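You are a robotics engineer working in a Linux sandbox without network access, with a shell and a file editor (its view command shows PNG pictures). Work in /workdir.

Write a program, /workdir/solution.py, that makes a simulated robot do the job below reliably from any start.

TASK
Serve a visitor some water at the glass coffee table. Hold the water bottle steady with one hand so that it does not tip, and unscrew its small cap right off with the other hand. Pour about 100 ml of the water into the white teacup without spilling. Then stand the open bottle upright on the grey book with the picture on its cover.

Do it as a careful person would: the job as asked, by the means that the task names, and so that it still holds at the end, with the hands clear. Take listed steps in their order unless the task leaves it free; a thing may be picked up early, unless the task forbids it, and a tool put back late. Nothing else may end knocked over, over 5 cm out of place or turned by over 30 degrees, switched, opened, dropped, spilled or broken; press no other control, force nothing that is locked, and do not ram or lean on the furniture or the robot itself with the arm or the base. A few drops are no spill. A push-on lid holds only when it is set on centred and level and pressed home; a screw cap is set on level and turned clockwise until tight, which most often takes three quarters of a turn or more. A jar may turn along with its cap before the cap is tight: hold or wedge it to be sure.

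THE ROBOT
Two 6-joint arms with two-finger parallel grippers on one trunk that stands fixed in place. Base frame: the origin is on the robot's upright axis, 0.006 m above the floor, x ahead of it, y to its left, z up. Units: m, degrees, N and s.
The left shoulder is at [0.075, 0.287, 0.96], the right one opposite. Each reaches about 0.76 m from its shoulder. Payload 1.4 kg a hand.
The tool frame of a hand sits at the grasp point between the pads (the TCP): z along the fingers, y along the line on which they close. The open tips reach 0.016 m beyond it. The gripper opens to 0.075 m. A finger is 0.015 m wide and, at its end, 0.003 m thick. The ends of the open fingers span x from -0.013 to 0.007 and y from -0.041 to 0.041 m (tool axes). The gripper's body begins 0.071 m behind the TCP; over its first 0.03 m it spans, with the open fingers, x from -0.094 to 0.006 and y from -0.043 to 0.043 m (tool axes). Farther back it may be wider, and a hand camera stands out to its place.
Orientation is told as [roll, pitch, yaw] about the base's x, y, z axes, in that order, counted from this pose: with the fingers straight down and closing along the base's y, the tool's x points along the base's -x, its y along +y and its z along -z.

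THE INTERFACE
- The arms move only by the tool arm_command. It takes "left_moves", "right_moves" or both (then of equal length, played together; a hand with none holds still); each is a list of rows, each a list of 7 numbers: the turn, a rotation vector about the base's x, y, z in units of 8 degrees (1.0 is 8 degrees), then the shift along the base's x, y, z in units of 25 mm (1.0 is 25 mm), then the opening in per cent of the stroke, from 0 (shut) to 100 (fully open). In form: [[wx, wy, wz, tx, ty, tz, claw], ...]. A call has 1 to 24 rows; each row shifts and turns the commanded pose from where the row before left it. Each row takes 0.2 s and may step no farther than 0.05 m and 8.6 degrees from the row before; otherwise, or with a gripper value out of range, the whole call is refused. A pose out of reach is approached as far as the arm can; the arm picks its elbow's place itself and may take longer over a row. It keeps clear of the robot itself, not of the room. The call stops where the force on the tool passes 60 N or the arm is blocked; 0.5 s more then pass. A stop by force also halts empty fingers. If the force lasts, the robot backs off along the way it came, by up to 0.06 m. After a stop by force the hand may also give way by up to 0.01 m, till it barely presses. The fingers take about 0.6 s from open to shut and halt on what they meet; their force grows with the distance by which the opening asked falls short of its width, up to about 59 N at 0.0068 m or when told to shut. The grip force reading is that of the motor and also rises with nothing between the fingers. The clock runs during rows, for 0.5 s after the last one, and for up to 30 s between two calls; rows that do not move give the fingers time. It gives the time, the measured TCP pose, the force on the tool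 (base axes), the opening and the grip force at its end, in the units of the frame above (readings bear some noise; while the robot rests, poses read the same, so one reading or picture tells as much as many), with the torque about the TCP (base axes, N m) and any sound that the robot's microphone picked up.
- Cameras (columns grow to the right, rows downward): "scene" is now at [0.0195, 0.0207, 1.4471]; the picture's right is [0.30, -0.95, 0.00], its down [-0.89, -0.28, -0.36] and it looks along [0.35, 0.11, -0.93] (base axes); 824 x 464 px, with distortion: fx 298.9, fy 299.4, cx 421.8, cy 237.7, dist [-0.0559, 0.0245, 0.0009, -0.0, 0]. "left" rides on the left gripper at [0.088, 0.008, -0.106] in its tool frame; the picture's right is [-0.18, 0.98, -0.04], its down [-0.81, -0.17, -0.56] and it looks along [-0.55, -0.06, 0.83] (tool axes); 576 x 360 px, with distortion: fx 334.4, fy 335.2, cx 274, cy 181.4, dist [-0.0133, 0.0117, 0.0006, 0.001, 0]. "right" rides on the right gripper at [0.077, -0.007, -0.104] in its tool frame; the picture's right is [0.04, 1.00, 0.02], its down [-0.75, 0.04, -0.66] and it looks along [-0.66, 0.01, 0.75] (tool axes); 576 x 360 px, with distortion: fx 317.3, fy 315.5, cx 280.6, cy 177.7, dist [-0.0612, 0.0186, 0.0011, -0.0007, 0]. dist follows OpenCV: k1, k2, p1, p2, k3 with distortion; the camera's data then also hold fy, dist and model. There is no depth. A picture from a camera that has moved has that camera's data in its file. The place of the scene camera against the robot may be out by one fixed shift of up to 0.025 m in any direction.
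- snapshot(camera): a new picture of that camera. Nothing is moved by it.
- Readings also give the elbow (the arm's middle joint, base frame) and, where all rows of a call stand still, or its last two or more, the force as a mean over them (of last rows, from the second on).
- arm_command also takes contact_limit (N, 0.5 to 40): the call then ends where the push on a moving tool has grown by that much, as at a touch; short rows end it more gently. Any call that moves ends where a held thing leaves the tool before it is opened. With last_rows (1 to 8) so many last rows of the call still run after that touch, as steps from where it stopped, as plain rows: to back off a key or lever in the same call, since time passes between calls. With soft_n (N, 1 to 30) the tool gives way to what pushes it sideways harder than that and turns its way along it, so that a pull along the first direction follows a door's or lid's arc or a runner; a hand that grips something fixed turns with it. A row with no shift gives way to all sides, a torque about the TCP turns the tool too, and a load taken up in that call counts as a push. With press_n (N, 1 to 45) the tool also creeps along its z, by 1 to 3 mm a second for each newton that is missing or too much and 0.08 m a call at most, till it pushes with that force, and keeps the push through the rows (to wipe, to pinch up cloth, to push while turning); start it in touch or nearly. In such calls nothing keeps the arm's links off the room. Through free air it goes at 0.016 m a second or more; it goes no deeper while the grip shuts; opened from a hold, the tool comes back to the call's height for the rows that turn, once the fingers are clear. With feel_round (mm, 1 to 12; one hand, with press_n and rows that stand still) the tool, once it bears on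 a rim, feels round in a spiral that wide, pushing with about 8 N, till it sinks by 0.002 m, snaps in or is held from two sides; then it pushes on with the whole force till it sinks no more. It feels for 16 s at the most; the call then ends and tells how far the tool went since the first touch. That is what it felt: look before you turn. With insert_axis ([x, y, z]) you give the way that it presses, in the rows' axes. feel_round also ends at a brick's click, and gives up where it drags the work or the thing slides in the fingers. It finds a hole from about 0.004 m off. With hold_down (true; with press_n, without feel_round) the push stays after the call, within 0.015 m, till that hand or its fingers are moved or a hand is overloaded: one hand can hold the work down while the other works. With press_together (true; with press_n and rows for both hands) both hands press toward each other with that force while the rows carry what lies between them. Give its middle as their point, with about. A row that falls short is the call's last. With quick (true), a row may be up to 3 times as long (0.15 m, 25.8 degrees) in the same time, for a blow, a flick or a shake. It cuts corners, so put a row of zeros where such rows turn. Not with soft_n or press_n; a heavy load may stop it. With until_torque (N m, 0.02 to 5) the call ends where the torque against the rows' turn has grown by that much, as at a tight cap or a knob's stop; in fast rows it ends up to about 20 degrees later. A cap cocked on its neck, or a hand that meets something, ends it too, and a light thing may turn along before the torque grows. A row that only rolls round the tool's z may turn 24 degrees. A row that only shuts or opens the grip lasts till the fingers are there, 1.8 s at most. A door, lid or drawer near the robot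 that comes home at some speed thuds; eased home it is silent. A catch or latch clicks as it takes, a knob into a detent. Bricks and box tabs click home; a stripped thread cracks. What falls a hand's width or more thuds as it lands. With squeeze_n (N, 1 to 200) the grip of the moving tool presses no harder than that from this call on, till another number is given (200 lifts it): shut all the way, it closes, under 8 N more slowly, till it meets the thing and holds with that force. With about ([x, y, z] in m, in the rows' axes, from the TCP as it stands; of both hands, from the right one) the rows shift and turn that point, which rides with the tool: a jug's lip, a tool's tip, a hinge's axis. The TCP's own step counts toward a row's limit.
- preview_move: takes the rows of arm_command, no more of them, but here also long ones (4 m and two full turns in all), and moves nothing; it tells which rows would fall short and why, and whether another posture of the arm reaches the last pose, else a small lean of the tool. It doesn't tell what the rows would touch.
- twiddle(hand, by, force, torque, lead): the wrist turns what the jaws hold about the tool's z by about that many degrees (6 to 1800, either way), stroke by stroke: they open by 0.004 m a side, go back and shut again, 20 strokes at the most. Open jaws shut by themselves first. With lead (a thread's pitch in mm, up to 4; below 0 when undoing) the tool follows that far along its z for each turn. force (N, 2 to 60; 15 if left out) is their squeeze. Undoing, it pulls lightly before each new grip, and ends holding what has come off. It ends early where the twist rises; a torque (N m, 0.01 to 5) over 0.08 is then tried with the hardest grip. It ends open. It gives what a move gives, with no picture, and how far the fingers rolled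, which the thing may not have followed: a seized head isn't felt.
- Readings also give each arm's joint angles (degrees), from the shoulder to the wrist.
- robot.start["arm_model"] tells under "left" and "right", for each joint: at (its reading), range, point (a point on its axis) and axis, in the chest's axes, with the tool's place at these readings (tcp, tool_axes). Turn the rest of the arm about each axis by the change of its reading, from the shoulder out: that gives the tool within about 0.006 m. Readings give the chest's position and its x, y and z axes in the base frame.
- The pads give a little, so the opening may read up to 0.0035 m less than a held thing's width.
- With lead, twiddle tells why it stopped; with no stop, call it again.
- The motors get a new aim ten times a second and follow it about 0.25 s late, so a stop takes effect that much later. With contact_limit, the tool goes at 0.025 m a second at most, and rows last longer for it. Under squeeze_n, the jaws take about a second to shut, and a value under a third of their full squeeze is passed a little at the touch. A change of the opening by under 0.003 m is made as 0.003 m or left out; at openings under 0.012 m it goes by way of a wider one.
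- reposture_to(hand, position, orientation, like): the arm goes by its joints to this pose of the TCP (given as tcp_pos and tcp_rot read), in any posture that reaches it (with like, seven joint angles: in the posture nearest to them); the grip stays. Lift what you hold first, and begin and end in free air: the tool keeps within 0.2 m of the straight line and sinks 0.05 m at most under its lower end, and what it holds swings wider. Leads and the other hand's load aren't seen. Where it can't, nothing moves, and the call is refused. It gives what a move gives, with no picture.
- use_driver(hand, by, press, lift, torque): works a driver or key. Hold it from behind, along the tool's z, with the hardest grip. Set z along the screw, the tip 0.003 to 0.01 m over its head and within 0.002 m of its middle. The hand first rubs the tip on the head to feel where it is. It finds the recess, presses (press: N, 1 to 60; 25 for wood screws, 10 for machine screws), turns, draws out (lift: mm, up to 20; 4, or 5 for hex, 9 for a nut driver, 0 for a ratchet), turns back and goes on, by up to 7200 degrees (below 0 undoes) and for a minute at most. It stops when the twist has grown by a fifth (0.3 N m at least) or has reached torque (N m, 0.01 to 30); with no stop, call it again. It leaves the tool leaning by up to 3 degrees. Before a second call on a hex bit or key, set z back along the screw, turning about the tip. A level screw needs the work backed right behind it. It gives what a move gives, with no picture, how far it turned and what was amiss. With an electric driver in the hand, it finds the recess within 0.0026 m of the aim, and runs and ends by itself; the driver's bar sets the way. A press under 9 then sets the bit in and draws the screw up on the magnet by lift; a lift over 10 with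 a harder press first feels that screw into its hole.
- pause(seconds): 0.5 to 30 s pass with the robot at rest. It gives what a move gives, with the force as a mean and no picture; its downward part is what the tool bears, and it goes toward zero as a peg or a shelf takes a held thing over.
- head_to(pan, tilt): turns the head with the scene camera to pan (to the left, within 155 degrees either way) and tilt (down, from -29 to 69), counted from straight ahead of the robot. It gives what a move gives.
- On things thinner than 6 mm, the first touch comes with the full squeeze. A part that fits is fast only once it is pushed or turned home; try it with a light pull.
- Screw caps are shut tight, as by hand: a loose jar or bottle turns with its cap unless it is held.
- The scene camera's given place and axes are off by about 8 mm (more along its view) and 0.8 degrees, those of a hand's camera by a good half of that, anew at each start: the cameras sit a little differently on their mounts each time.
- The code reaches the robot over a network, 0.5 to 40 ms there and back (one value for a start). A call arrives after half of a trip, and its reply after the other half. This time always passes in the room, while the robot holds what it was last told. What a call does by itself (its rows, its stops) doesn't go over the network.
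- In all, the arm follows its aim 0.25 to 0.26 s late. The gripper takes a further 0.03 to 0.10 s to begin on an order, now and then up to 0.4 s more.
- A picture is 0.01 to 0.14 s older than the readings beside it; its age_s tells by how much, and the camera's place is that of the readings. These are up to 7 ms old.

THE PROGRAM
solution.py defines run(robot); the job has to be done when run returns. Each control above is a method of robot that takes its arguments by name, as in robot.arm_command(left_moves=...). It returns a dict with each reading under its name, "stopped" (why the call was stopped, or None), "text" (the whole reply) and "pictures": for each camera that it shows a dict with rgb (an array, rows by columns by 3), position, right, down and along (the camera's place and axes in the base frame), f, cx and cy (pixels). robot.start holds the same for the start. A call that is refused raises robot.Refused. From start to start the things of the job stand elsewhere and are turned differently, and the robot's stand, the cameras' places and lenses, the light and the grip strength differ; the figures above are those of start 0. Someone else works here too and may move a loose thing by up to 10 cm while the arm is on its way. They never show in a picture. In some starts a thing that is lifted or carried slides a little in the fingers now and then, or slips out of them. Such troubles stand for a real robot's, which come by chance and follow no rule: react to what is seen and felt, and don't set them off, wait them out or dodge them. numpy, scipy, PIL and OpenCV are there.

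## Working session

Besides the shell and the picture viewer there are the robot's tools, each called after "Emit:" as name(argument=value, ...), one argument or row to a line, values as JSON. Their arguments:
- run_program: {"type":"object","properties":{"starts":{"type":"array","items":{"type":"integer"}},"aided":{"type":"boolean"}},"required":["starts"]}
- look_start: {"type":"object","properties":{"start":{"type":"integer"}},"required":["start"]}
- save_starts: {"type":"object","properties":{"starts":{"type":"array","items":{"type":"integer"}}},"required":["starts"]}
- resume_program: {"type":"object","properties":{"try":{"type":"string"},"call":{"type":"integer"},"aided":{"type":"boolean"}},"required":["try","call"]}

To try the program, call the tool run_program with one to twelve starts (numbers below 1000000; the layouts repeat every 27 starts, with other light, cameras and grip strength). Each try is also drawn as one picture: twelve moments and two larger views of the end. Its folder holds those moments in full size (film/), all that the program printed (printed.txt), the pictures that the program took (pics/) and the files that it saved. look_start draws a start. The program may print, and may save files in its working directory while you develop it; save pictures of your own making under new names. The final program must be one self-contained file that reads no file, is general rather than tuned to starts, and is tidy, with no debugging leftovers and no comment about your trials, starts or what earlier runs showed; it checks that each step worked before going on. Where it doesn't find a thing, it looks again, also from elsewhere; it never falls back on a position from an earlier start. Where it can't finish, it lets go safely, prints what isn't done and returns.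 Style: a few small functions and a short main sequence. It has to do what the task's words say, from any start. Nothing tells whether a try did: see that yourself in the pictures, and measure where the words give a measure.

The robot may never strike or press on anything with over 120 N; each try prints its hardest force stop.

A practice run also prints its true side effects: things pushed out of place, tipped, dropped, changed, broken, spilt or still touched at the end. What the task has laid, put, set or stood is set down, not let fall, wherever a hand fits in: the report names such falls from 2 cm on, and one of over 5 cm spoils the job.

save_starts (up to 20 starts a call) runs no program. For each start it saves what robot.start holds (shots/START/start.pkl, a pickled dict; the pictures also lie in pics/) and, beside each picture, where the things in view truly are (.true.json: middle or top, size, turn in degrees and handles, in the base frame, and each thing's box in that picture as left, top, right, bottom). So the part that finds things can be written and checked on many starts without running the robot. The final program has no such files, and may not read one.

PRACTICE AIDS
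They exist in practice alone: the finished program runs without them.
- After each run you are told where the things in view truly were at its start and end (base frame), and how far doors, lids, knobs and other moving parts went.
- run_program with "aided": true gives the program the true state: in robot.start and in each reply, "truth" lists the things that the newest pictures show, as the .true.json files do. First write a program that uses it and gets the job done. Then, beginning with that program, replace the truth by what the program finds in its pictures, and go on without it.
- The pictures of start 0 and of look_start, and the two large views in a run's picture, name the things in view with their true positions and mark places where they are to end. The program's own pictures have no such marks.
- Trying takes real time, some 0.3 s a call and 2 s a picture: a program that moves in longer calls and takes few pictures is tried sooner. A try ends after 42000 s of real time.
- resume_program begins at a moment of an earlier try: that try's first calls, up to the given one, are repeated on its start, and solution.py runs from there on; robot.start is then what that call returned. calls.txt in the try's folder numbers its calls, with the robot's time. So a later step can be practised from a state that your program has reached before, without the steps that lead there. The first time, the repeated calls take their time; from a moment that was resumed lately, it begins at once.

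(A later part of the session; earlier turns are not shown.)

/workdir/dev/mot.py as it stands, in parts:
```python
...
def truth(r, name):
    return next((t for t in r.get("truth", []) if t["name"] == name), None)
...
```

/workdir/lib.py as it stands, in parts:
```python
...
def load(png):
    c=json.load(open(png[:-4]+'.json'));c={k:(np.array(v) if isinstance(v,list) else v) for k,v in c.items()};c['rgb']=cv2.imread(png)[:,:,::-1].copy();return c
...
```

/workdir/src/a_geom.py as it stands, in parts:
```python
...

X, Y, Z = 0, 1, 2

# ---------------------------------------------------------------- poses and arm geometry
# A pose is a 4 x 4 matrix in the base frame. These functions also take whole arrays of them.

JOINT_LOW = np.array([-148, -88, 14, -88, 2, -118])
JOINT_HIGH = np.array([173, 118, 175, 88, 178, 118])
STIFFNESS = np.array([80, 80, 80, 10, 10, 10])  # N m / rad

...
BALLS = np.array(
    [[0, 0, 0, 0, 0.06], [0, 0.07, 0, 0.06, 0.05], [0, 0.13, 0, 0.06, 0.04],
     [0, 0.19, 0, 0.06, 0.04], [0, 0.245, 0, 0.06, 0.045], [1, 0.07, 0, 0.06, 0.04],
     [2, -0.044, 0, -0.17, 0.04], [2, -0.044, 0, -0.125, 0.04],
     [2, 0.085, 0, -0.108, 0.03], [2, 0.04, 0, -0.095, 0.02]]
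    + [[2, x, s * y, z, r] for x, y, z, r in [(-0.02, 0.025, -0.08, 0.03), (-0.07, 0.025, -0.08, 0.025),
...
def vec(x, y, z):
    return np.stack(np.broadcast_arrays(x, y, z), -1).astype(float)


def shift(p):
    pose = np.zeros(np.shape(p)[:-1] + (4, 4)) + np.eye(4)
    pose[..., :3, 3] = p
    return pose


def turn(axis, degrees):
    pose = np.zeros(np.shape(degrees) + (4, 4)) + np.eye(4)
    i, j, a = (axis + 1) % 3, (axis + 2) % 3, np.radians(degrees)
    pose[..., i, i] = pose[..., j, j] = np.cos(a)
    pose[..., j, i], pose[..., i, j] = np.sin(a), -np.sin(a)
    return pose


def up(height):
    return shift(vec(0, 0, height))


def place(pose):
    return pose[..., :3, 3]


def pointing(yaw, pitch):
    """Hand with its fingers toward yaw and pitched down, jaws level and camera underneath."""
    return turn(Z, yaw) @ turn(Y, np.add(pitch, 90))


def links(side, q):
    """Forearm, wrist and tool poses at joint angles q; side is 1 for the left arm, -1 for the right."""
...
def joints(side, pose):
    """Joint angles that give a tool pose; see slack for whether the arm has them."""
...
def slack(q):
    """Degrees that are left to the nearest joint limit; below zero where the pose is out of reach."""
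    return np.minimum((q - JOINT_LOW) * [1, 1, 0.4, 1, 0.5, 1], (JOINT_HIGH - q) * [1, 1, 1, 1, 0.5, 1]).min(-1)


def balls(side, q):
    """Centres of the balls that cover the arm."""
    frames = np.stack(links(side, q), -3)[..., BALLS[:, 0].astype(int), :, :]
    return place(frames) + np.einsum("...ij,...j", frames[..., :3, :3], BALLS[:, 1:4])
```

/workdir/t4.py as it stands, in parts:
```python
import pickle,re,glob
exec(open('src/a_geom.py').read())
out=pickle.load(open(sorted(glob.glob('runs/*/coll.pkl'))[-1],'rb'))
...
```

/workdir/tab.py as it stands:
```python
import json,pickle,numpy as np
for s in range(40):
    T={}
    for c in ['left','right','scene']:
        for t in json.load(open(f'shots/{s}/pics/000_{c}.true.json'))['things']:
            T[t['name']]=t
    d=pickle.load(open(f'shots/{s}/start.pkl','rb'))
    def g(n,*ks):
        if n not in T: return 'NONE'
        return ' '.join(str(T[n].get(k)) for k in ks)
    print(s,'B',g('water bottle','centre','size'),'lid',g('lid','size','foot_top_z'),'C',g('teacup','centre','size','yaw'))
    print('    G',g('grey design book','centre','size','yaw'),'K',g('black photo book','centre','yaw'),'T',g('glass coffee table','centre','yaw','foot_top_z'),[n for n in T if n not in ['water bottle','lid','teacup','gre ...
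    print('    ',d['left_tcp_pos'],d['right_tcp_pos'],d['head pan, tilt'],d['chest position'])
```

View /workdir/v/a.png

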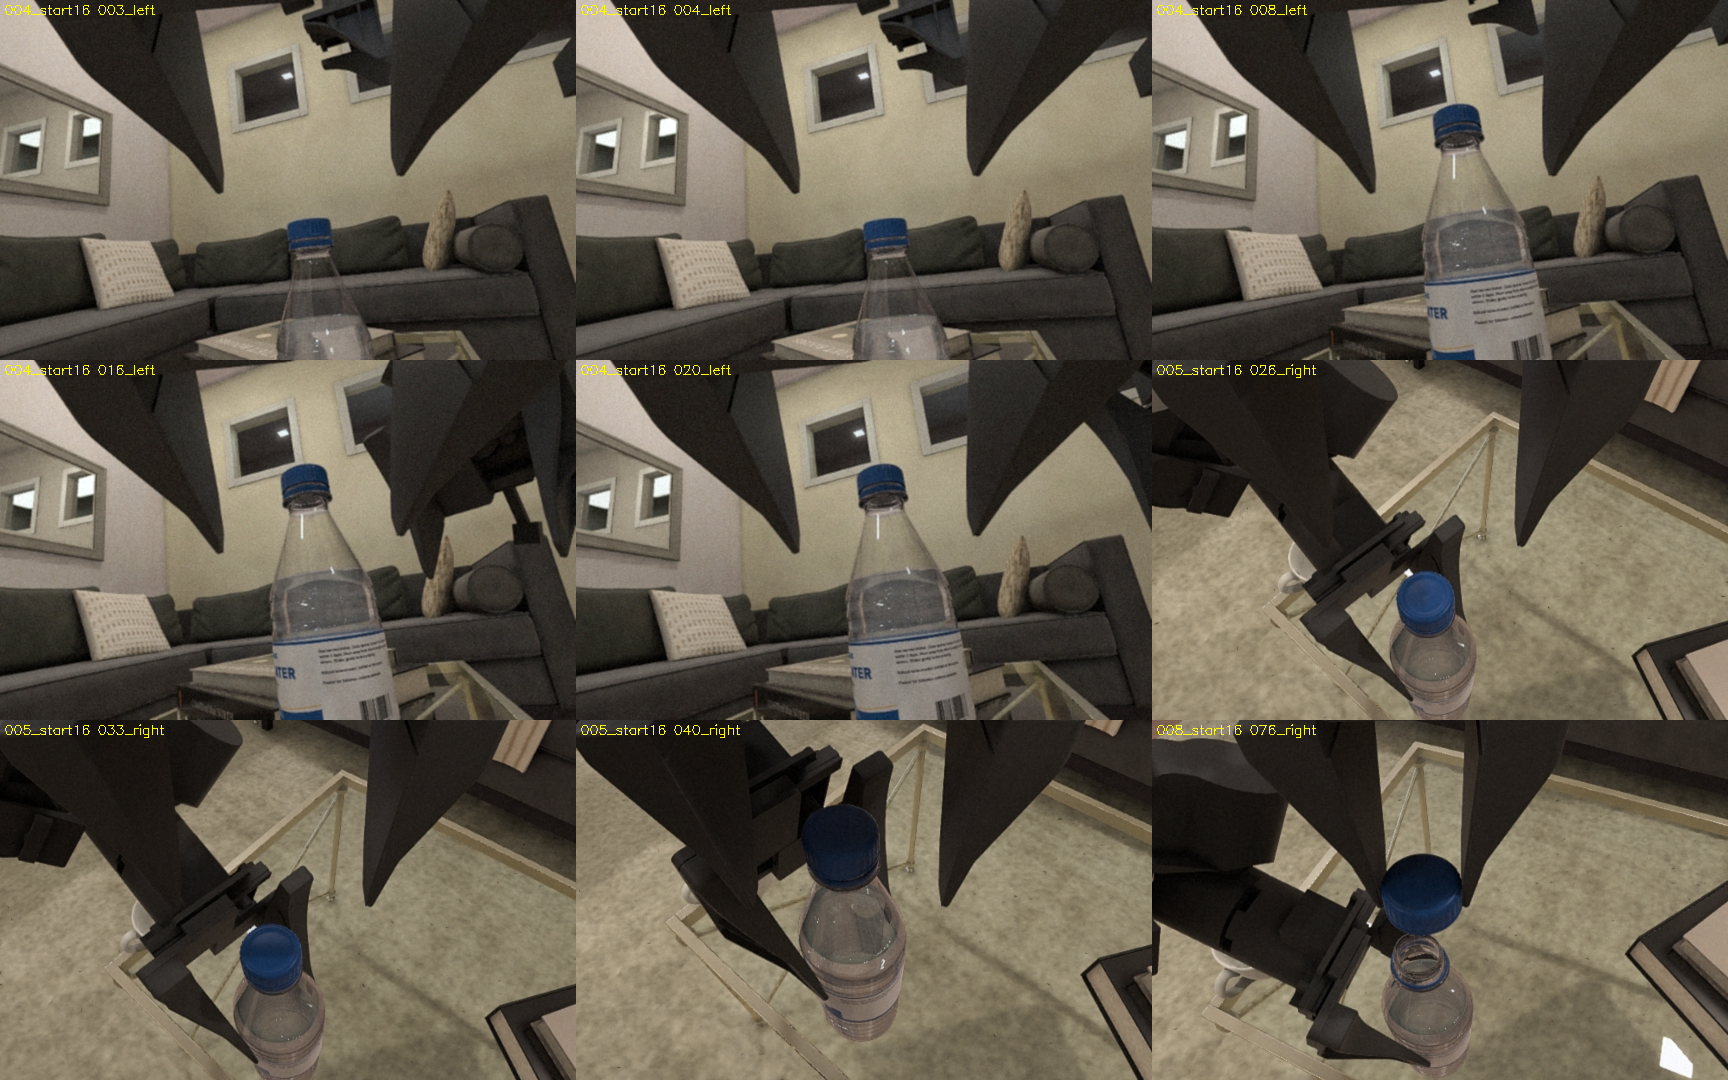

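```bash
cd /workdir && python - <<'E'
import json,numpy as np,glob
# table pose per layout, where known
for s in range(27):
    T={}
    for f in glob.glob(f'shots/{s}/pics/*.true.json')+glob.glob(f'shots/{s+27}/pics/*.true.json'):
        for t in json.load(open(f))['things']: T[t['name']]=t
    for f in glob.glob(f'runs/013_start{s}/truth.json'): T.update(json.load(open(f)))
    t=T.get('glass coffee table'); print(s, t and (t['centre'],t['size'],t['yaw']))
E
python tab.py | grep ' B ' | sed -n '28,40p' | cut -c1-170; cat runs/008_start16/printed.txt | cut -c1-220 | head -30
```

```text
0 ([0.372, -0.178, 0.205], [0.917, 0.523, 0.403], -94.0)
1 ([0.521, -0.029, 0.203], [0.917, 0.523, 0.403], -96.0)
2 ([0.194, -0.408, 0.204], [0.917, 0.523, 0.403], -136.0)
3 None
4 None
5 ([0.38, -0.132, 0.208], [0.917, 0.523, 0.403], -96.0)
6 None
7 ([0.571, -0.18, 0.216], [0.917, 0.523, 0.403], -93.0)
8 ([0.549, -0.299, 0.216], [0.917, 0.523, 0.403], -92.0)
9 ([0.533, -0.245, 0.205], [0.917, 0.523, 0.403], -87.0)
10 ([0.456, -0.114, 0.21], [0.917, 0.523, 0.403], -87.0)
11 ([0.514, -0.003, 0.202], [0.917, 0.523, 0.403], -85.0)
12 None
13 None
14 None
15 None
16 None
17 ([0.397, 0.003, 0.214], [0.917, 0.523, 0.403], 96.0)
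18 ([0.587, -0.23, 0.21], [0.917, 0.523, 0.403], -93.0)
19 ([0.488, -0.103, 0.209], [0.917, 0.523, 0.403], -83.0)
20 ([0.515, -0.075, 0.204], [0.917, 0.523, 0.403], -89.0)
21 None
22 ([0.447, -0.184, 0.207], [0.917, 0.523, 0.403], -96.0)
23 None
24 None
25 None
26 ([0.587, -0.163, 0.214], [0.917, 0.523, 0.403], -94.0)
27 B [0.359, -0.099, 0.513] [0.064, 0.064, 0.213] lid [0.032, 0.032, 0.013] [0.61, 0.623] C [0.275, 0.244, 0.438] [0.112, 0.086, 0.062] -9.0
28 B [0.441, 0.131, 0.511] [0.064, 0.064, 0.213] lid [0.032, 0.032, 0.013] [0.608, 0.621] C [0.47, 0.307, 0.435] [0.112, 0.086, 0.062] 80.0
29 B [0.286, -0.32, 0.512] [0.064, 0.064, 0.213] lid [0.032, 0.032, 0.013] [0.609, 0.622] C [0.353, 0.0, 0.437] [0.112, 0.086, 0.062] 111.0
30 B [0.595, 0.195, 0.524] [0.064, 0.064, 0.213] lid [0.032, 0.032, 0.013] [0.621, 0.634] C [0.483, 0.408, 0.449] [0.112, 0.086, 0.062] 130.0
31 B [0.589, 0.15, 0.51] [0.064, 0.064, 0.213] lid [0.032, 0.032, 0.013] [0.607, 0.62] C [0.369, 0.141, 0.435] [0.112, 0.086, 0.062] 52.0
32 B [0.456, -0.027, 0.516] [0.064, 0.064, 0.213] lid [0.032, 0.032, 0.013] [0.613, 0.626] C [0.385, 0.266, 0.44] [0.112, 0.086, 0.062] -25.0
33 B [0.592, 0.211, 0.51] [0.064, 0.064, 0.213] lid [0.032, 0.032, 0.013] [0.607, 0.62] C [0.356, 0.413, 0.434] [0.112, 0.086, 0.062] 108.0
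34 B [0.558, -0.009, 0.524] [0.064, 0.064, 0.213] lid [0.032, 0.032, 0.013] [0.621, 0.634] C [0.445, 0.088, 0.449] [0.112, 0.086, 0.062] -95.0
35 B [0.425, -0.175, 0.524] [0.064, 0.064, 0.213] lid [0.032, 0.032, 0.013] [0.621, 0.634] C [0.478, 0.071, 0.448] [0.112, 0.086, 0.062] -23.0
36 B [0.331, -0.068, 0.513] [0.064, 0.064, 0.213] lid [0.032, 0.032, 0.013] [0.61, 0.623] C [0.403, 0.06, 0.438] [0.112, 0.086, 0.062] 172.0
37 B [0.523, 0.134, 0.518] [0.064, 0.064, 0.213] lid [0.032, 0.032, 0.013] [0.615, 0.628] C [0.388, 0.196, 0.443] [0.112, 0.086, 0.062] 32.0
38 B [0.504, 0.102, 0.51] [0.064, 0.064, 0.213] lid [0.032, 0.032, 0.013] [0.607, 0.62] C [0.448, 0.375, 0.435] [0.112, 0.086, 0.062] 60.0
39 B [0.551, 0.058, 0.522] [0.064, 0.064, 0.213] lid [0.032, 0.032, 0.013] [0.619, 0.632] C [0.531, 0.326, 0.447] [0.112, 0.086, 0.062] -125.0
 left t 4.6 p [0.4638 0.0119 0.604 ] err [ 2.5605 -1.8524  5.    ] [0.1 0.1 0.7] F [0.6, -1.1, -0.9] [0.07, 0.06, 0.11] gap 0.075 0.0 q [ 23.8  84.4 100.6 -67.3  47.8 -19.2]
 left t 9.4 p [ 0.4852 -0.0523  0.4988] err [ 3.04   -0.8363  6.506 ] [-0.3 -0.8 -0.5] F [-3.5, 1.7, 5.3] [-0.05, -0.06, -0.04] gap 0.075 0.1 q [ 30.2 112.8  55.9 -53.2  52.8 -15.9]
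 left t 11.4 p [ 0.4851 -0.0531  0.4986] err [ 2.94   -1.6363  6.306 ] [-0.3 -0.5 -0.2] F [-1.1, 1.1, 2.6] [0.02, -0.02, -0.03] gap 0.0591 48.6 q [ 30.3 112.9  55.8 -53.1  53.1 -15.6]
gripped {'centre': [0.491, -0.05, 0.51], 'yaw': 113.0, 'tilt': 0, 'foot_top_z': [0.404, 0.617]} {'centre': [0.491, -0.05, 0.614], 'yaw': 113.0, 'tilt': 0, 'foot_top_z': [0.607, 0.62]} ["left joints allow a turn about the
 left t 13.1 p [ 0.4633 -0.0362  0.5152] err [-21.8809  15.8261 -33.8   ] [3.6 4.9 0.8] F [3.0, -0.9, -10.5] [-0.08, -0.06, -0.06] gap 0.0591 48.4 q [ 30.2 101.8  73.6 -52.9  54.2 -15.8]
lifted {'centre': [0.468, -0.033, 0.525], 'yaw': 114.0, 'tilt': 6, 'foot_top_z': [0.414, 0.635]} {'centre': [0.477, -0.039, 0.628], 'yaw': 114.0, 'tilt': 6, 'foot_top_z': [0.619, 0.637]} ["left joints allow a turn about 
 left t 17.6 p [ 0.4087 -0.0289  0.5067] err [-15.5535  13.5572 -22.6595] [3.7 4.4 1.7] F [-2.5, 0.9, -2.2] [0.03, -0.07, 0.1] gap 0.0591 48.3 q [ 29.2 104.6  78.  -59.5  38.9 -26.9]
moved {'centre': [0.411, -0.028, 0.518], 'yaw': 97.0, 'tilt': 1, 'foot_top_z': [0.411, 0.625]} {'centre': [0.41, -0.026, 0.621], 'yaw': 97.0, 'tilt': 1, 'foot_top_z': [0.615, 0.628]} ["left joints allow a turn about the 
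 left t 20.1 p [ 0.4083 -0.0293  0.4981] err [-1.7  0.7  2.1] [0.3 0.9 0.1] F [-1.5, 0.2, 3.1] [0.12, 0.1, 0.09] gap 0.0591 48.8 q [ 29.3 106.5  75.4 -58.2  39.  -26.4]
down {'centre': [0.412, -0.028, 0.51], 'yaw': 98.0, 'tilt': 1, 'foot_top_z': [0.403, 0.617]} {'centre': [0.413, -0.027, 0.614], 'yaw': 98.0, 'tilt': 1, 'foot_top_z': [0.607, 0.621]} ["left joints allow a turn about the t
above {'centre': [0.412, -0.028, 0.51], 'yaw': 98.0, 'tilt': 1, 'foot_top_z': [0.403, 0.617]} {'centre': [0.413, -0.028, 0.614], 'yaw': 98.0, 'tilt': 1, 'foot_top_z': [0.607, 0.621]} ["right joints allow a turn about the
at cap {'centre': [0.412, -0.028, 0.51], 'yaw': 98.0, 'tilt': 1, 'foot_top_z': [0.403, 0.617]} {'centre': [0.413, -0.028, 0.614], 'yaw': 98.0, 'tilt': 1, 'foot_top_z': [0.607, 0.621]} ["right joints allow a turn about th
 right t 30.3 p [ 0.4142 -0.0286  0.6197] err [1.6228 2.2217 0.4522] [ 0.2 -0.7  0. ] F [-1.0, 0.2, 0.5] [0.02, 0.04, -0.01] gap 0.0307 39.0 q [31.9 70.6 81.2 27.9 90.1 96.7]
gripped {'centre': [0.411, -0.029, 0.51], 'yaw': 97.0, 'tilt': 0, 'foot_top_z': [0.404, 0.617]} {'centre': [0.412, -0.029, 0.614], 'yaw': 97.0, 'tilt': 0, 'foot_top_z': [0.607, 0.62]} ["right joints allow a turn about th
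 right t 31.3 p [ 0.414  -0.0287  0.6199] err [ 1.4228  2.1217 -0.3478] [ 0.4 -0.7 -1.4] F [-2.0, -0.7, -0.7] [-0.04, 0.16, -0.2] gap 0.0307 38.9 q [31.8 71.3 79.5 28.8 90.  90. ]
turned {'centre': [0.411, -0.029, 0.51], 'yaw': 97.0, 'tilt': 0, 'foot_top_z': [0.404, 0.617]} {'centre': [0.411, -0.029, 0.614], 'yaw': 104.0, 'tilt': 0, 'foot_top_z': [0.607, 0.62]} ["right joints allow a turn about th
 right t 32.2 p [ 0.4141 -0.0287  0.6198] err [ 1.5228  2.1217 -0.4478] [ 0.4 -0.6 -0.9] F [-5.0, -1.6, 0.9] [0.02, 0.07, -0.06] gap 0.0307 38.3 q [31.8 72.5 76.6 30.6 89.9 81.5]
turned {'centre': [0.412, -0.029, 0.51], 'yaw': 97.0, 'tilt': 0, 'foot_top_z': [0.404, 0.617]} {'centre': [0.412, -0.029, 0.614], 'yaw': 112.0, 'tilt': 0, 'foot_top_z': [0.607, 0.62]} ["right joints allow a turn about th
 right t 33.2 p [ 0.4139 -0.0284  0.6199] err [ 1.3228  2.4217 -0.3478] [ 0.6 -0.3 -0.7] F [-6.7, -3.8, 2.5] [0.18, -0.11, -0.12] gap 0.0307 38.6 q [32.  73.7 73.6 32.6 89.8 73.5]
turned {'centre': [0.412, -0.029, 0.51], 'yaw': 98.0, 'tilt': 0, 'foot_top_z': [0.404, 0.617]} {'centre': [0.412, -0.029, 0.614], 'yaw': 120.0, 'tilt': 0, 'foot_top_z': [0.607, 0.62]} ["right joints allow a turn about th
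 right t 34.1 p [ 0.4133 -0.0282  0.6204] err [0.7228 2.6217 0.1522] [ 0.8 -0.5 -0.5] F [-7.7, -4.3, 3.2] [0.09, -0.04, -0.04] gap 0.0307 38.9 q [32.3 74.4 72.  33.2 89.7 65.6]
turned {'centre': [0.412, -0.03, 0.51], 'yaw': 97.0, 'tilt': 0, 'foot_top_z': [0.403, 0.617]} {'centre': [0.412, -0.03, 0.614], 'yaw': 129.0, 'tilt': 0, 'foot_top_z': [0.607, 0.621]} ["right joints allow a turn about the
 right t 35.2 p [ 0.4136 -0.0275  0.621 ] err [1.0228 3.3217 0.7522] [ 1.  -0.2 -0.6] F [0.6, 0.8, 0.2] [-0.02, 0.05, -0.1] gap 0.0307 38.6 q [32.9 76.1 67.6 35.8 89.5 53.3]
turned {'centre': [0.412, -0.03, 0.51], 'yaw': 97.0, 'tilt': 0, 'foot_top_z': [0.403, 0.617]} {'centre': [0.412, -0.03, 0.614], 'yaw': 141.0, 'tilt': 0, 'foot_top_z': [0.608, 0.621]} ["right joints allow a turn about the
 right t 37.3 p [ 0.412  -0.0267  0.622 ] err [-0.5772  4.1217  1.7522] [ 1.4  0.  -0.8] F [-7.7, -5.6, 2.5] [0.01, 0.12, -0.05] gap 0.0307 39.2 q [36.4 79.6 59.3 40.5 89.3 12. ]
turned {'centre': [0.412, -0.03, 0.51], 'yaw': 97.0, 'tilt': 1, 'foot_top_z': [0.403, 0.617]} {'centre': [0.411, -0.031, 0.615], 'yaw': -174.0, 'tilt': 1, 'foot_top_z': [0.608, 0.622]} ["right joints allow a turn about t
 right t 38.0 p [ 0.4116 -0.0281  0.6235] err [ -0.9772   2.7217 -15.7478] [ 1.2  0.2 -0.8] F [9.9, 7.3, -11.4] [0.03, -0.01, -0.06] gap 0.0307 38.7 q [36.3 79.2 59.8 40.6 89.3 11.9]
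pulled {'centre': [0.411, -0.031, 0.51], 'yaw': 97.0, 'tilt': 1, 'foot_top_z': [0.403, 0.617]} {'centre': [0.41, -0.032, 0.615], 'yaw': -174.0, 'tilt': 1, 'foot_top_z': [0.608, 0.622]} ["right joints allow a turn about t
at cap {'centre': [0.412, -0.03, 0.51], 'yaw': 97.0, 'tilt': 1, 'foot_top_z': [0.403, 0.617]} {'centre': [0.411, -0.031, 0.615], 'yaw': -173.0, 'tilt': 1, 'foot_top_z': [0.608, 0.621]} ["right joints allow a turn about t
 right t 46.8 p [ 0.4124 -0.03    0.6247] err [-3.0449 -1.1139 -4.5928] [-0.3  0.2  0.2] F [-1.1, 0.6, -0.2] [0.06, -0.04, 0.08] gap 0.0307 40.1 q [31.8 69.1 83.3 26.9 90.  97. ]
```

```bash
cd /workdir && cat > src/b_arm.py <<'E'


def length(v):
    return np.linalg.norm(v, axis=-1)


def between(start, end, count=40):
    """Poses along the straight way from start to end."""
    t = np.linspace(0, 1, count)[:, None]
    poses = shift(place(start) + t * (place(end) - place(start)))
    twist = Rotation.from_matrix(end[:3, :3] @ start[:3, :3].T).as_rotvec()
    poses[:, :3, :3] = Rotation.from_rotvec(t * twist).as_matrix() @ start[:3, :3]
    return poses


def steps(poses):
    """Turns (rotation vectors in degrees) and shifts from each pose to the next."""
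    turns = poses[1:, :3, :3] @ poses[:-1, :3, :3].swapaxes(1, 2)
    return Rotation.from_matrix(turns).as_rotvec(degrees=True), np.diff(place(poses), axis=0)


# ---------------------------------------------------------------- moving an arm

class Trouble(Exception):
    """A step did not work."""


class Arm:
    def __init__(self, robot, name, side):
        self.robot, self.name, self.side = robot, name, side
        self.reply, self.other = robot.start, None
        self.goal = self.pose  # where the hand is meant to be
        self.aim = self.pose  # what the motors were last told, with the allowance for sag
        self.claw, self.load = 100, 0.0
        self.eye_error = np.zeros(3)

    def reading(self, key):
        return self.reply[f"{self.name}_{key}"]

    @property
    def pose(self):
        pose = shift(self.reading("tcp_pos"))
        pose[:3, :3] = Rotation.from_euler("xyz", self.reading("tcp_rot"), degrees=True).as_matrix() * [-1, 1, -1]
        return pose

    def sag(self, q):
        """Degrees by which each joint gives under one newton at the TCP."""
        heights = place(links(self.side, q[..., None, :] + 0.01 * np.eye(7, 6))[2])[..., Z]
        return np.degrees((heights[..., :6] - heights[..., 6:]) / np.radians(0.01) / STIFFNESS)

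    def send(self, aims, **options):
        for first in range(0, len(aims), 24):
            part = np.array([self.aim, *aims[first:first + 24]])
            rows = [[*map(float, w / 8), *map(float, d / 0.025), self.claw] for w, d in zip(*steps(part))]
            self.reply = self.other.reply = self.robot.arm_command(**{self.name + "_moves": rows}, **options)
            self.aim = part[-1]
            if self.reply["stopped"] or "out of reach" in self.reply["text"]:
                for arm in (self, self.other):
                    arm.goal = arm.aim = arm.pose
                raise Trouble(f"the {self.name} arm was stopped: {self.reply['stopped'] or 'out of reach'}")

    def follow(self, poses, speed=0.1, load=None):
        """Go along closely spaced poses, easing in and out, while the load borne changes to the one given."""
        q = joints(self.side, poses)
        if slack(q).min() < min(0, slack(q[0]) - 1):
            raise Trouble(f"the {self.name} arm cannot reach that far")
        loads = np.linspace(self.load, self.load if load is None else load, len(q))
        told = q + self.sag(q) * loads[:, None]
        told += (joints(self.side, self.aim) - told[0]) * np.exp(-(length(q - q[0])[:, None] / 25) ** 2)
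        turns, shifts = steps(links(self.side, told)[2])
        gone = np.r_[0, np.cumsum(np.maximum(length(shifts), length(turns) * 0.005) + 1e-9)]
        row = np.arange(np.ceil(gone[-1] / (0.2 * speed)) + 2) + 1
        marks = np.cumsum(np.minimum(np.minimum(row, row[::-1]), 3))
        told = np.stack([np.interp(marks / marks[-1] * gone[-1], gone, angle) for angle in told.T], -1)
        self.goal, self.load = poses[-1], loads[-1]
        self.send(links(self.side, told)[2])

    def line(self, pose, speed=0.08, load=None):
        self.follow(between(self.goal, pose), speed, load)

    def settle(self):
        """Take out what friction and sag have left between the hand and its goal."""
        for _ in range(3):
            error = joints(self.side, self.goal) - joints(self.side, self.pose)
            if length(place(self.goal - self.pose)) < 0.0015 and abs(error).max() < 1:
                break
            self.send([links(self.side, joints(self.side, self.aim) + error.clip(-2, 2))[2]])

    def fingers(self, claw, squeeze=45):
        """Open or shut the fingers; gives the gap at which they end."""
        self.claw = claw
        self.send([self.aim] * 4, squeeze_n=squeeze)
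        return self.reading("finger_gap")
E
cat > src/d_plan.py <<'E'


# ---------------------------------------------------------------- choosing poses and ways
# The bottle's frame lies in the middle of its foot, with x the way that the holding hand points.

GRIP = up(0.098) @ pointing(0, 20)
BESIDE = shift([-0.055, 0, 0.108]) @ pointing(0, 24)
FACING = shift([-0.085, 0, 0.15]) @ pointing(0, 38)
HOVER = shift([-0.085, 0, 0.27]) @ pointing(0, 50)
APPROACH = np.array([HOVER, FACING, BESIDE, GRIP, up(0.1) @ GRIP])
BOTTLE_BALLS = np.array([[0, 0, z, r] for z, r in [(0.025, 0.036), (0.075, 0.034), (0.125, 0.034), (0.2, 0.018)]])
PINCH = up(0.008) @ pointing(0, 75)  # the hand on the cap, from the cap's middle
STROKE = np.linspace(-50, 50, 21)  # degrees that the hand turns the cap at one go
PARK = np.array([-80, 5, 100, 10, 90, 0])


def standing(x, y, z, yaw):
    return shift(vec(x, y, z)) @ turn(Z, yaw)


def pouring(cup, heading, spin, tilt):
    """Bottle tilted toward the cup; from 50 degrees on its lip is over the cup, as low as its foot allows."""
    t = np.radians(tilt)
    height = np.maximum(BOTTLE_HEIGHT * np.cos(t) + 0.021 * np.sin(t) + 0.03, CUP_HEIGHT + 0.03)
    back = 0.013 + 0.16 * np.maximum(np.sin(np.radians(50)) - np.sin(t), 0)
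    return (shift(cup) @ turn(Z, heading) @ shift(vec(-back, 0, height)) @ turn(Y, tilt)
            @ shift([-0.011, 0, -BOTTLE_HEIGHT]) @ turn(Z, spin))


def viewing(target, heading, elevation, distance, roll):
    """Hand whose camera has the target in view, just beyond the fingertips."""
    return (shift(target) @ turn(Z, heading) @ turn(Y, elevation) @ shift(vec(-distance, 0, 0)) @ turn(X, roll)
            @ pointing(0, 24) @ shift([-0.081, 0, 0.104]))


def best(score, *ranges):
    """Search the ranges for the values with the highest score; gives those values and their score."""
    random = np.random.default_rng(0)
    low, high = np.array(ranges, float).T
    tries = random.uniform(low, high, (600 * len(ranges), len(ranges)))
    for spread in (0.1, 0.06, 0.03, 0.015, 0.007, 0):
        scores = score(*tries.T[..., None])
        top = tries[np.argsort(-scores)[:20]]
        tries = np.r_[top, (top.repeat(20, 0) + random.normal(0, spread, (400, len(ranges))) * (high - low)).clip(low, high)]
    return top[0], scores.max()


def worst(*margins):
    """Joint score of margins that count as ample at 1 and as none at 0; the smallest weighs most."""
    margins = np.array(np.broadcast_arrays(*margins))
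    return margins.min(0).clip(max=1) + 0.1 * (margins.clip(max=2).mean(0) - 1)


class Layout:
    """Where the things stand, and which poses of the arms that leaves free."""

    def __init__(self):
        self.table = self.book = None  # poses of the middles of their tops
        self.bottle = self.cup = self.cap = None  # middles of their feet
        self.holder = None  # the arm that has the bottle

    def room(self, points):
        """Distance from points to the nearest thing, the table top aside."""
        blocks = [(shift([0.045, 0, 0.93]), (0.115, 0.41, 0.07), 0), (up(0.5), (0, 0, 1), 0.11)]
        if self.book is not None:
            blocks.append((self.book @ up(-0.1), (0.165, 0.135, 0.1), 0.02))
        for foot, radius, height in [(self.cup, 0.065, CUP_HEIGHT), (self.cap, 0.02, 0.013),
                                     (None if self.holder else self.bottle, 0.032, BOTTLE_HEIGHT)]:
            if foot is not None:
                blocks.append((shift(foot), (0, 0, height), radius))
        nearest = np.inf
        for pose, half, radius in blocks:
            out = abs((points - place(pose)) @ pose[:3, :3]) - half
            aside, above = length(out[..., :2].clip(0)) - radius, out[..., Z]
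            nearest = np.minimum(nearest, np.hypot(aside.clip(0), above.clip(0)) + np.maximum(aside, above).clip(max=0))
        return nearest

    def free_spot(self, spots, radius):
        """Margin of a place on the table for a thing of that radius."""
        inside = (TABLE_HALF - abs((spots - place(self.table)) @ self.table[:3, :2])).min(-1)
        return ((np.minimum(inside - 0.02, self.room(spots)) - radius) / 0.05).min(-1)

    def margins(self, arm, poses, other=None):
        """Margin of each pose against joint limits, things, the table and the other arm at the poses given."""
        q = joints(arm.side, poses)
        centres, radii = balls(arm.side, q), BALLS[:, 4]
        floor = TABLE_HEIGHT if self.table is None else self.table[Z, 3]
        gaps = np.minimum(self.room(centres), centres[..., Z] - floor + 0.02) - radii
        if other is not None:
            theirs = balls(-arm.side, joints(-arm.side, other))
            apart = length(centres[..., None, :] - theirs[..., None, :, :]) - radii
            gaps = np.minimum(gaps, apart.min(-1) - radii + np.where(radii < 0.02, 0.06, -0.01))
        return np.minimum((slack(q) - 3) / 10, gaps.min(-1) / 0.04)

    def ease(self, arm, poses, other=None):
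        return self.margins(arm, poses, other).min(-1)

    def bottle_margins(self, frames):
        centres = place(frames[..., None, :, :] @ shift(BOTTLE_BALLS[:, :3]))
        return (self.room(centres) - BOTTLE_BALLS[:, 3]).min(-1) / 0.03
E
```

```text
(no output)
```

```bash
cd /workdir && python - <<'E'
s=open('src/a_geom.py').read()
s=s.replace('''X, Y, Z = 0, 1, 2
''','''X, Y, Z = 0, 1, 2

# Sizes of the things (m). The table's height is a first guess that the hand cameras correct.
TABLE_HALF, TABLE_HEIGHT = np.array([0.458, 0.261]), 0.41
BOOK_HALF, BOOKS_HEIGHT = np.array([0.133, 0.103]), 0.065
BOTTLE_HEIGHT, CAP_MIDDLE = 0.213, 0.2095
CUP_RADIUS, CUP_HEIGHT = 0.042, 0.062
''')
open('src/a_geom.py','w').write(s)
s=open('src/d_plan.py').read()
s=s[:s.index('class Layout')]
s=s.replace('''    height = np.maximum(BOTTLE_HEIGHT * np.cos(t) + 0.021 * np.sin(t) + 0.03, CUP_HEIGHT + 0.03)
    back = 0.013 + 0.16 * np.maximum(np.sin(np.radians(50)) - np.sin(t), 0)
    return (shift(cup) @ turn(Z, heading) @ shift(vec(-back, 0, height)) @ turn(Y, tilt)
''','''    height = np.maximum(BOTTLE_HEIGHT * np.cos(t) + 0.021 * np.sin(t) + 0.03, CUP_HEIGHT + 0.03)
    away = np.maximum(1 - np.sin(t) / np.sin(np.radians(50)), 0)
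    return (shift(cup) @ turn(Z, heading) @ shift(vec(-0.013 - 0.08 * away, 0, height + 0.07 * away)) @ turn(Y, tilt)
''')
s+='''def from_arm(points, arm, poses):
    """Distance from points to an arm at these poses."""
    centres = balls(arm.side, joints(arm.side, poses))
    return (length(points[..., None, :] - centres[..., None, :, :]) - BALLS[:, 4]).min(-1)


class Layout:
    """Where the things stand, and which poses and ways of the arms that leaves free."""

    def __init__(self):
        self.table = self.book = None  # poses of the middles of their tops
        self.bottle = self.cup = self.cap = None  # middles of their feet

    def room(self, points, bottle=False):
        """Distance from points to the robot's trunk or the nearest thing on the table."""
        blocks = [(shift([0.045, 0, 0.93]), (0.115, 0.41, 0.07), 0.01), (up(0.5), (0, 0, 1), 0.11)]
        if self.book is not None:
            blocks.append((self.book @ up(-0.1), (*BOOK_HALF + 0.01, 0.1), 0))
            blocks.append((self.book @ up(-0.125), (*BOOK_HALF + 0.035, 0.1), 0.02))
        for foot, radius, height in [(self.cup, 0.065, CUP_HEIGHT), (self.cap, 0.02, 0.013),
                                     (self.bottle if bottle else None, 0.03, BOTTLE_HEIGHT)]:
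            if foot is not None:
                blocks.append((shift(foot), (0, 0, height), radius))
        nearest = np.inf
        for pose, half, radius in blocks:
            out = abs((points - place(pose)) @ pose[:3, :3]) - half
            aside, above = length(out[..., :2].clip(0)) - radius, out[..., Z]
            nearest = np.minimum(nearest, np.hypot(aside.clip(0), above.clip(0)) + np.maximum(aside, above).clip(max=0))
        return nearest

    def free_spot(self, spots, radius):
        """Margin of a place on the table for a thing of that radius."""
        inside = (TABLE_HALF - abs((spots - place(self.table)) @ self.table[:3, :2])).min(-1)
        return ((np.minimum(inside - 0.02, self.room(spots)) - radius) / 0.04).min(-1)

    def margins(self, arm, q, other=None, bottle=False):
        """Margin of each posture against joint limits, things, the table and the other arm at the poses given."""
        centres, radii = balls(arm.side, q), BALLS[:, 4]
        top = TABLE_HEIGHT if self.table is None else self.table[Z, 3]
        gaps = np.minimum(self.room(centres, bottle), centres[..., Z] - top + 0.02)
        if other is not None:
            gaps = np.minimum(gaps, from_arm(centres, arm.other, other) + np.where(radii < 0.02, 0.055, -0.01))
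        return np.minimum((slack(q) - 3) / 10, (gaps - radii).min(-1) / 0.04)

    def ease(self, arm, poses, other=None, bottle=False):
        return self.margins(arm, joints(arm.side, poses), other, bottle).min(-1)

    def plan_grip(self, arm):
        """Yaw at which to take the bottle where it stands."""
        return best(lambda yaw: worst(self.ease(arm, standing(*self.bottle, yaw) @ APPROACH)), ALL_ROUND)

    def plan_handover(self, arm):
        """Place (x, y) on the table and this arm's and the other's yaw for holding the bottle there."""
        def score(x, y, mine, theirs):
            z = self.table[Z, 3]
            return worst(self.free_spot(vec(x, y, z), 0.035), self.ease(arm, standing(x, y, z, mine) @ APPROACH),
                         self.ease(arm.other, standing(x, y, z, theirs) @ APPROACH))
        return best(score, *SHARED, ALL_ROUND, ALL_ROUND)

    def plan_uncapping(self, holder, in_place):
        """Place (x, y) on the table, the holder's yaw, and the other hand's yaw in the middle of a stroke."""
        def score(x, y, yaw, twist):
            frame = standing(x, y, self.table[Z, 3], yaw)
            caps = standing(x, y, self.table[Z, 3] + CAP_MIDDLE + np.array([0.05, 0, 0, 0, 0.05]),
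                            twist + STROKE[[0, 0, 10, -1, -1]])
            return worst(2 if in_place else self.free_spot(place(frame), 0.035), self.ease(holder, frame @ APPROACH),
                         self.ease(holder.other, caps @ PINCH, frame @ GRIP))
        return best(score, *(zip(self.bottle[:2], self.bottle[:2]) if in_place else SHARED), ALL_ROUND, ALL_ROUND)

    def plan_cap_rest(self, arm):
        """Place (x, y) and yaw for laying the cap down, well out of the bottle's way."""
        def score(x, y, yaw):
            spot = vec(x, y, self.table[Z, 3])
            poses = standing(x, y, self.table[Z, 3] + np.array([0.045, 0.12]), yaw) @ PINCH
            return worst(self.free_spot(spot, 0.03), length(spot - self.bottle)[:, 0] / 0.17,
                         self.ease(arm, poses, arm.other.goal, True),
                         (self.room(balls(arm.side, joints(arm.side, up(-0.04) @ poses[:, 0]))) - BALLS[:, 4]).min(-1) / 0.03)
        return best(score, (0.1, 0.7), (-0.7, 0.7), ALL_ROUND)

    def plan_pour(self, arm):
        """Heading and spin of the bottle for pouring, then the other hand's view of the cup."""
        def score(heading, spin, *view):
            frames = pouring(self.cup, heading, spin, np.array([0, 30, 55, 80, 102]))
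            eye = viewing(self.cup + [0, 0, CUP_HEIGHT], *view)
            sight = self.cup + (place(eye @ shift(BALLS[8, 1:4])) - self.cup) * np.array([[0.35], [0.5], [0.7]])
            bottle = place(frames[:, :, None] @ shift(BOTTLE_BALLS[:, :3]))
            return worst(self.ease(arm, frames @ GRIP), self.ease(arm.other, eye, frames @ GRIP),
                         (self.room(bottle[:, :, :2]) - BOTTLE_BALLS[:2, 3]).min((1, 2)) / 0.025,
                         (from_arm(bottle, arm.other, eye) - BOTTLE_BALLS[:, 3]).min((1, 2)) / 0.06,
                         from_arm(sight[:, None], arm, frames[:, 2:] @ GRIP).min((1, 2)) / 0.04,
                         (0.62 - view[2][:, 0]) / 0.25, (view[1][:, 0] - 25) / 25,
                         (1 - np.cos(np.radians(view[0] - heading))[:, 0]) / 0.6)
        return best(score, ALL_ROUND, (-25, 25), ALL_ROUND, (35, 62), (0.24, 0.55), (-120, 120))

    def plan_view(self, arm, target):
        """Heading, elevation, distance and roll for a look at the target from above."""
        def score(*view):
            eye = viewing(target, *view)
            return worst(self.ease(arm, eye, arm.other.goal, True), view[1][:, 0] / 55, (0.75 - view[2][:, 0]) / 0.3,
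                         (eye[:, 0, Z, 3] - TABLE_HEIGHT - BOTTLE_HEIGHT) / 0.06)
        return best(score, ALL_ROUND, (35, 90), (0.35, 0.6), ALL_ROUND)

    def plan_book(self, arm):
        """Place (along and across the book, from its middle) and yaw for standing the bottle on it."""
        def score(along, across, yaw):
            frame = shift(place(self.book @ shift(vec(along, across, 0)))) @ turn(Z, yaw)
            bare = Layout()
            bare.table, bare.cup = self.book, self.cup
            return worst(bare.ease(arm, frame @ APPROACH[:-1]), 1.1 - np.hypot(along / 0.13, across / 0.085)[:, 0])
        return best(score, (-0.07, 0.07), (-0.045, 0.045), ALL_ROUND)
'''
s=s.replace('PARK = np','ALL_ROUND, SHARED = (-180, 180), [(0.2, 0.65), (-0.35, 0.35)]  # yaws; x and y where both arms may reach\nPARK = np')
open('src/d_plan.py','w').write(s)
E
cat > dev/layouts.py <<'E'
import json,glob,numpy as np
def truth_of(s):
    T={}
    for f in glob.glob(f'/workdir/shots/{s}/pics/*.true.json')+glob.glob(f'/workdir/shots/{s+27}/pics/*.true.json'):
        for t in json.load(open(f))['things']: T[t['name']]=t
    for f in glob.glob(f'/workdir/runs/*_start*/truth.json'):
        if int(f.split('start')[1].split('/')[0])%27==s: 
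            for k,v in json.load(open(f)).items(): T.setdefault(k,v)
    return T
E
cat > dev/e9.py <<'E'
import json
def run(robot):
    arms=[Arm(robot,"left",1),Arm(robot,"right",-1)]; arms[0].other,arms[1].other=arms[1],arms[0]
    T={}
    def snap(c):
        r=robot.snapshot(camera=c)
        for t in r["truth"]: T[t["name"]]=t
    def swing(a,q): a.follow(links(a.side,np.linspace(joints(a.side,a.goal),q,40))[2],0.2)
    for a in arms:
        swing(a,PARK); snap(a.name)
    for pan in (-10,35,-55):
        robot.head_to(pan=pan,tilt=68); snap("scene")
    for a,q in ((arms[1],[-30,45,100,65,90,0]),(arms[0],[10,45,100,65,90,0])):
        swing(a,q); snap(a.name)
    json.dump(T,open("truth.json","w"))
E
cat src/a_geom.py src/b_arm.py src/d_plan.py dev/e9.py > solution.py
```

```text
(no output)
```

Emit:
run_program(
  starts=[12,13,14,15,16,21,22,23,24,25],
  aided=true,
)

```text
start 12: the program ran to its end; ended at 24 s after 14 calls; force stops 0; side effects: none; picture: runs/014_start12/film.png
truly, at the start (base frame, m): water bottle middle [0.551, 0.058, 0.522], turned -132.0 degrees; teacup middle [0.531, 0.326, 0.447], turned -125.0 degrees; grey design book middle [0.565, -0.228, 0.467], turned -145.0 degrees; lid middle [0.551, 0.058, 0.626], turned -132.0 degrees; grey design book cover middle [0.566, -0.229, 0.477], turned to -0.0 degrees (shut 0.0, open 175.0)
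truly, at the end (base frame, m): water bottle middle [0.551, 0.058, 0.522], turned -132.0 degrees; teacup middle [0.531, 0.326, 0.447], turned -125.0 degrees; grey design book middle [0.565, -0.228, 0.467], turned -145.0 degrees; lid middle [0.551, 0.058, 0.626], turned -132.0 degrees
truly, parts that move: grey design book cover turns from 0 (shut) to 175 (open) degrees: -0 at the start, -0 to -0 on the way, -0 at the end

start 13: the program ran to its end; ended at 25 s after 15 calls; force stops 0; side effects: none; picture: runs/014_start13/film.png
truly, at the start (base frame, m): water bottle middle [0.421, 0.181, 0.515], turned 129.0 degrees; teacup middle [0.507, 0.339, 0.44], turned -35.0 degrees; grey design book middle [0.594, -0.131, 0.461], turned 90.0 degrees; lid middle [0.421, 0.181, 0.619], turned 129.0 degrees; grey design book cover middle [0.593, -0.131, 0.471], turned to -0.0 degrees (shut 0.0, open 175.0)
truly, at the end (base frame, m): water bottle middle [0.421, 0.181, 0.515], turned 129.0 degrees; teacup middle [0.507, 0.339, 0.44], turned -35.0 degrees; grey design book middle [0.594, -0.131, 0.461], turned 90.0 degrees; lid middle [0.421, 0.181, 0.619], turned 129.0 degrees
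truly, parts that move: grey design book cover turns from 0 (shut) to 175 (open) degrees: -0 at the start, -0 to -0 on the way, -0 at the end

start 14: the program ran to its end; ended at 26 s after 15 calls; force stops 0; side effects: none; picture: runs/014_start14/film.png
truly, at the start (base frame, m): water bottle middle [0.5, -0.263, 0.514], turned 78.0 degrees; teacup middle [0.353, -0.072, 0.439], turned -87.0 degrees; grey design book middle [0.511, -0.51, 0.462], turned -163.0 degrees; lid middle [0.5, -0.263, 0.618], turned 78.0 degrees; grey design book cover middle [0.512, -0.512, 0.472], turned to -0.0 degrees (shut 0.0, open 175.0); black photo book cover middle [0.503, -0.509, 0.448], turned to -0.0 degrees (shut 0.0, open 175.0); black photo book middle [0.503, -0.511, 0.428], turned 10.0 degrees
truly, at the end (base frame, m): water bottle middle [0.5, -0.263, 0.514], turned 78.0 degrees; teacup middle [0.353, -0.072, 0.439], turned -87.0 degrees; grey design book middle [0.511, -0.51, 0.462], turned -163.0 degrees; lid middle [0.5, -0.263, 0.618], turned 78.0 degrees; grey design book cover middle [0.512, -0.512, 0.472], turned to -0.0 degrees (shut 0.0, open 175.0); black photo book cover middle [0.503, -0.509, 0.448], turned to -0.0 degrees (shut 0.0, open 175.0); black photo book middle [0.503, -0.511, 0.428], turned 10.0 degrees
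truly, parts that move: grey design book cover turns from 0 (shut) to 175 (open) degrees: -0 at the start, -0 to -0 on the way, -0 at the end; black photo book cover turns from 0 (shut) to 175 (open) degrees: -0 at the start, -0 to -0 on the way, -0 at the end

start 15: the program ran to its end; ended at 25 s after 14 calls; force stops 0; side effects: none; picture: runs/014_start15/film.png
truly, at the start (base frame, m): water bottle middle [0.577, -0.043, 0.517], turned -126.0 degrees; teacup middle [0.525, 0.261, 0.442], turned 76.0 degrees; grey design book middle [0.694, -0.282, 0.465], turned -37.0 degrees; lid middle [0.577, -0.043, 0.621], turned -126.0 degrees
truly, at the end (base frame, m): water bottle middle [0.577, -0.043, 0.517], turned -126.0 degrees; teacup middle [0.525, 0.261, 0.442], turned 76.0 degrees; grey design book middle [0.694, -0.282, 0.465], turned -37.0 degrees; lid middle [0.577, -0.043, 0.621], turned -126.0 degrees

start 16: the program ran to its end; ended at 24 s after 15 calls; force stops 0; side effects: none; picture: runs/014_start16/film.png
truly, at the start (base frame, m): water bottle middle [0.488, -0.051, 0.51], turned 112.0 degrees; teacup middle [0.418, 0.175, 0.435], turned 170.0 degrees; grey design book middle [0.648, -0.377, 0.458], turned -33.0 degrees; lid middle [0.488, -0.051, 0.614], turned 112.0 degrees
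truly, at the end (base frame, m): water bottle middle [0.488, -0.051, 0.51], turned 112.0 degrees; teacup middle [0.418, 0.175, 0.435], turned 170.0 degrees; grey design book middle [0.648, -0.377, 0.458], turned -33.0 degrees; lid middle [0.488, -0.051, 0.614], turned 112.0 degrees

start 21: the program ran to its end; ended at 25 s after 15 calls; force stops 0; side effects: none; picture: runs/014_start21/film.png
truly, at the start (base frame, m): water bottle middle [0.598, 0.086, 0.513], turned -162.0 degrees; teacup middle [0.462, 0.198, 0.438], turned -105.0 degrees; grey design book middle [0.598, -0.298, 0.459], turned 104.0 degrees; lid middle [0.598, 0.086, 0.617], turned -162.0 degrees
truly, at the end (base frame, m): water bottle middle [0.598, 0.086, 0.513], turned -162.0 degrees; teacup middle [0.462, 0.198, 0.438], turned -105.0 degrees; grey design book middle [0.598, -0.298, 0.459], turned 104.0 degrees; lid middle [0.598, 0.086, 0.617], turned -162.0 degrees

start 22: the program ran to its end; ended at 25 s after 15 calls; force stops 0; side effects: none; picture: runs/014_start22/film.png
truly, at the start (base frame, m): water bottle middle [0.516, -0.039, 0.515], turned 146.0 degrees; teacup middle [0.261, 0.044, 0.439], turned -128.0 degrees; grey design book middle [0.452, -0.324, 0.457], turned 105.0 degrees; lid middle [0.516, -0.039, 0.618], turned 146.0 degrees; grey design book cover middle [0.451, -0.325, 0.467], turned to -0.0 degrees (shut 0.0, open 175.0); black photo book cover middle [0.438, -0.341, 0.444], turned to -0.0 degrees (shut 0.0, open 175.0); black photo book middle [0.436, -0.342, 0.427], turned -75.0 degrees; glass coffee table middle [0.447, -0.184, 0.207], turned -96.0 degrees
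truly, at the end (base frame, m): water bottle middle [0.516, -0.039, 0.515], turned 146.0 degrees; teacup middle [0.261, 0.044, 0.439], turned -128.0 degrees; grey design book middle [0.452, -0.324, 0.457], turned 105.0 degrees; grey design book cover middle [0.451, -0.325, 0.467], turned to -0.0 degrees (shut 0.0, open 175.0); black photo book cover middle [0.438, -0.341, 0.444], turned to -0.0 degrees (shut 0.0, open 175.0); lid middle [0.516, -0.039, 0.618], turned 146.0 degrees; black photo book middle [0.436, -0.342, 0.427], turned -75.0 degrees
truly, parts that move: grey design book cover turns from 0 (shut) to 175 (open) degrees: -0 at the start, -0 to -0 on the way, -0 at the end; black photo book cover turns from 0 (shut) to 175 (open) degrees: -0 at the start, -0 to -0 on the way, -0 at the end

start 23: the program ran to its end; ended at 25 s after 15 calls; force stops 0; side effects: none; picture: runs/014_start23/film.png
truly, at the start (base frame, m): water bottle middle [0.461, -0.185, 0.511], turned 121.0 degrees; teacup middle [0.405, 0.029, 0.436], turned 22.0 degrees; grey design book middle [0.511, -0.515, 0.459], turned -153.0 degrees; lid middle [0.461, -0.185, 0.615], turned 121.0 degrees; grey design book cover middle [0.512, -0.516, 0.47], turned to -0.0 degrees (shut 0.0, open 175.0)
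truly, at the end (base frame, m): water bottle middle [0.461, -0.185, 0.511], turned 121.0 degrees; teacup middle [0.405, 0.029, 0.436], turned 22.0 degrees; grey design book middle [0.511, -0.515, 0.459], turned -153.0 degrees; lid middle [0.461, -0.185, 0.615], turned 121.0 degrees; grey design book cover middle [0.512, -0.516, 0.47], turned to -0.0 degrees (shut 0.0, open 175.0); black photo book cover middle [0.516, -0.512, 0.445], turned to -0.0 degrees (shut 0.0, open 175.0)
truly, parts that move: grey design book cover turns from 0 (shut) to 175 (open) degrees: -0 at the start, -0 to -0 on the way, -0 at the end; black photo book cover turns from 0 (shut) to 175 (open) degrees: -0 at the start, -0 to -0 on the way, -0 at the end

start 24: the program ran to its end; ended at 25 s after 15 calls; force stops 0; side effects: none; picture: runs/014_start24/film.png
truly, at the start (base frame, m): water bottle middle [0.597, -0.136, 0.515], turned -134.0 degrees; teacup middle [0.626, 0.117, 0.44], turned -49.0 degrees; grey design book middle [0.654, -0.378, 0.463], turned -95.0 degrees; lid middle [0.597, -0.136, 0.619], turned -134.0 degrees; grey design book cover middle [0.656, -0.378, 0.474], turned to -0.0 degrees (shut 0.0, open 175.0); black photo book cover middle [0.637, -0.392, 0.449], turned to -0.0 degrees (shut 0.0, open 175.0); black photo book middle [0.635, -0.392, 0.43], turned -95.0 degrees
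truly, at the end (base frame, m): water bottle middle [0.597, -0.136, 0.515], turned -134.0 degrees; teacup middle [0.626, 0.117, 0.44], turned -49.0 degrees; grey design book middle [0.654, -0.378, 0.463], turned -95.0 degrees
truly, parts that move: grey design book cover turns from 0 (shut) to 175 (open) degrees: -0 at the start, -0 to -0 on the way, -0 at the end; black photo book cover turns from 0 (shut) to 175 (open) degrees: -0 at the start, -0 to -0 on the way, -0 at the end

start 25: the program ran to its end; ended at 24 s after 15 calls; force stops 0; side effects: none; picture: runs/014_start25/film.png
truly, at the start (base frame, m): water bottle middle [0.39, -0.248, 0.523], turned 96.0 degrees; teacup middle [0.367, -0.084, 0.448], turned -27.0 degrees; grey design book middle [0.503, -0.529, 0.468], turned 44.0 degrees; lid middle [0.39, -0.248, 0.627], turned 96.0 degrees; grey design book cover middle [0.502, -0.527, 0.478], turned to -0.0 degrees (shut 0.0, open 175.0); black photo book cover middle [0.496, -0.539, 0.454], turned to -0.0 degrees (shut 0.0, open 175.0); black photo book middle [0.497, -0.54, 0.436], turned 53.0 degrees
truly, at the end (base frame, m): water bottle middle [0.39, -0.248, 0.523], turned 96.0 degrees; teacup middle [0.367, -0.084, 0.448], turned -27.0 degrees; grey design book middle [0.503, -0.529, 0.468], turned 44.0 degrees; lid middle [0.39, -0.248, 0.627], turned 96.0 degrees; grey design book cover middle [0.502, -0.527, 0.478], turned to -0.0 degrees (shut 0.0, open 175.0); black photo book cover middle [0.496, -0.539, 0.454], turned to -0.0 degrees (shut 0.0, open 175.0)
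truly, parts that move: grey design book cover turns from 0 (shut) to 175 (open) degrees: -0 at the start, -0 to -0 on the way, -0 at the end; black photo book cover turns from 0 (shut) to 175 (open) degrees: -0 at the start, -0 to -0 on the way, -0 at the end
```

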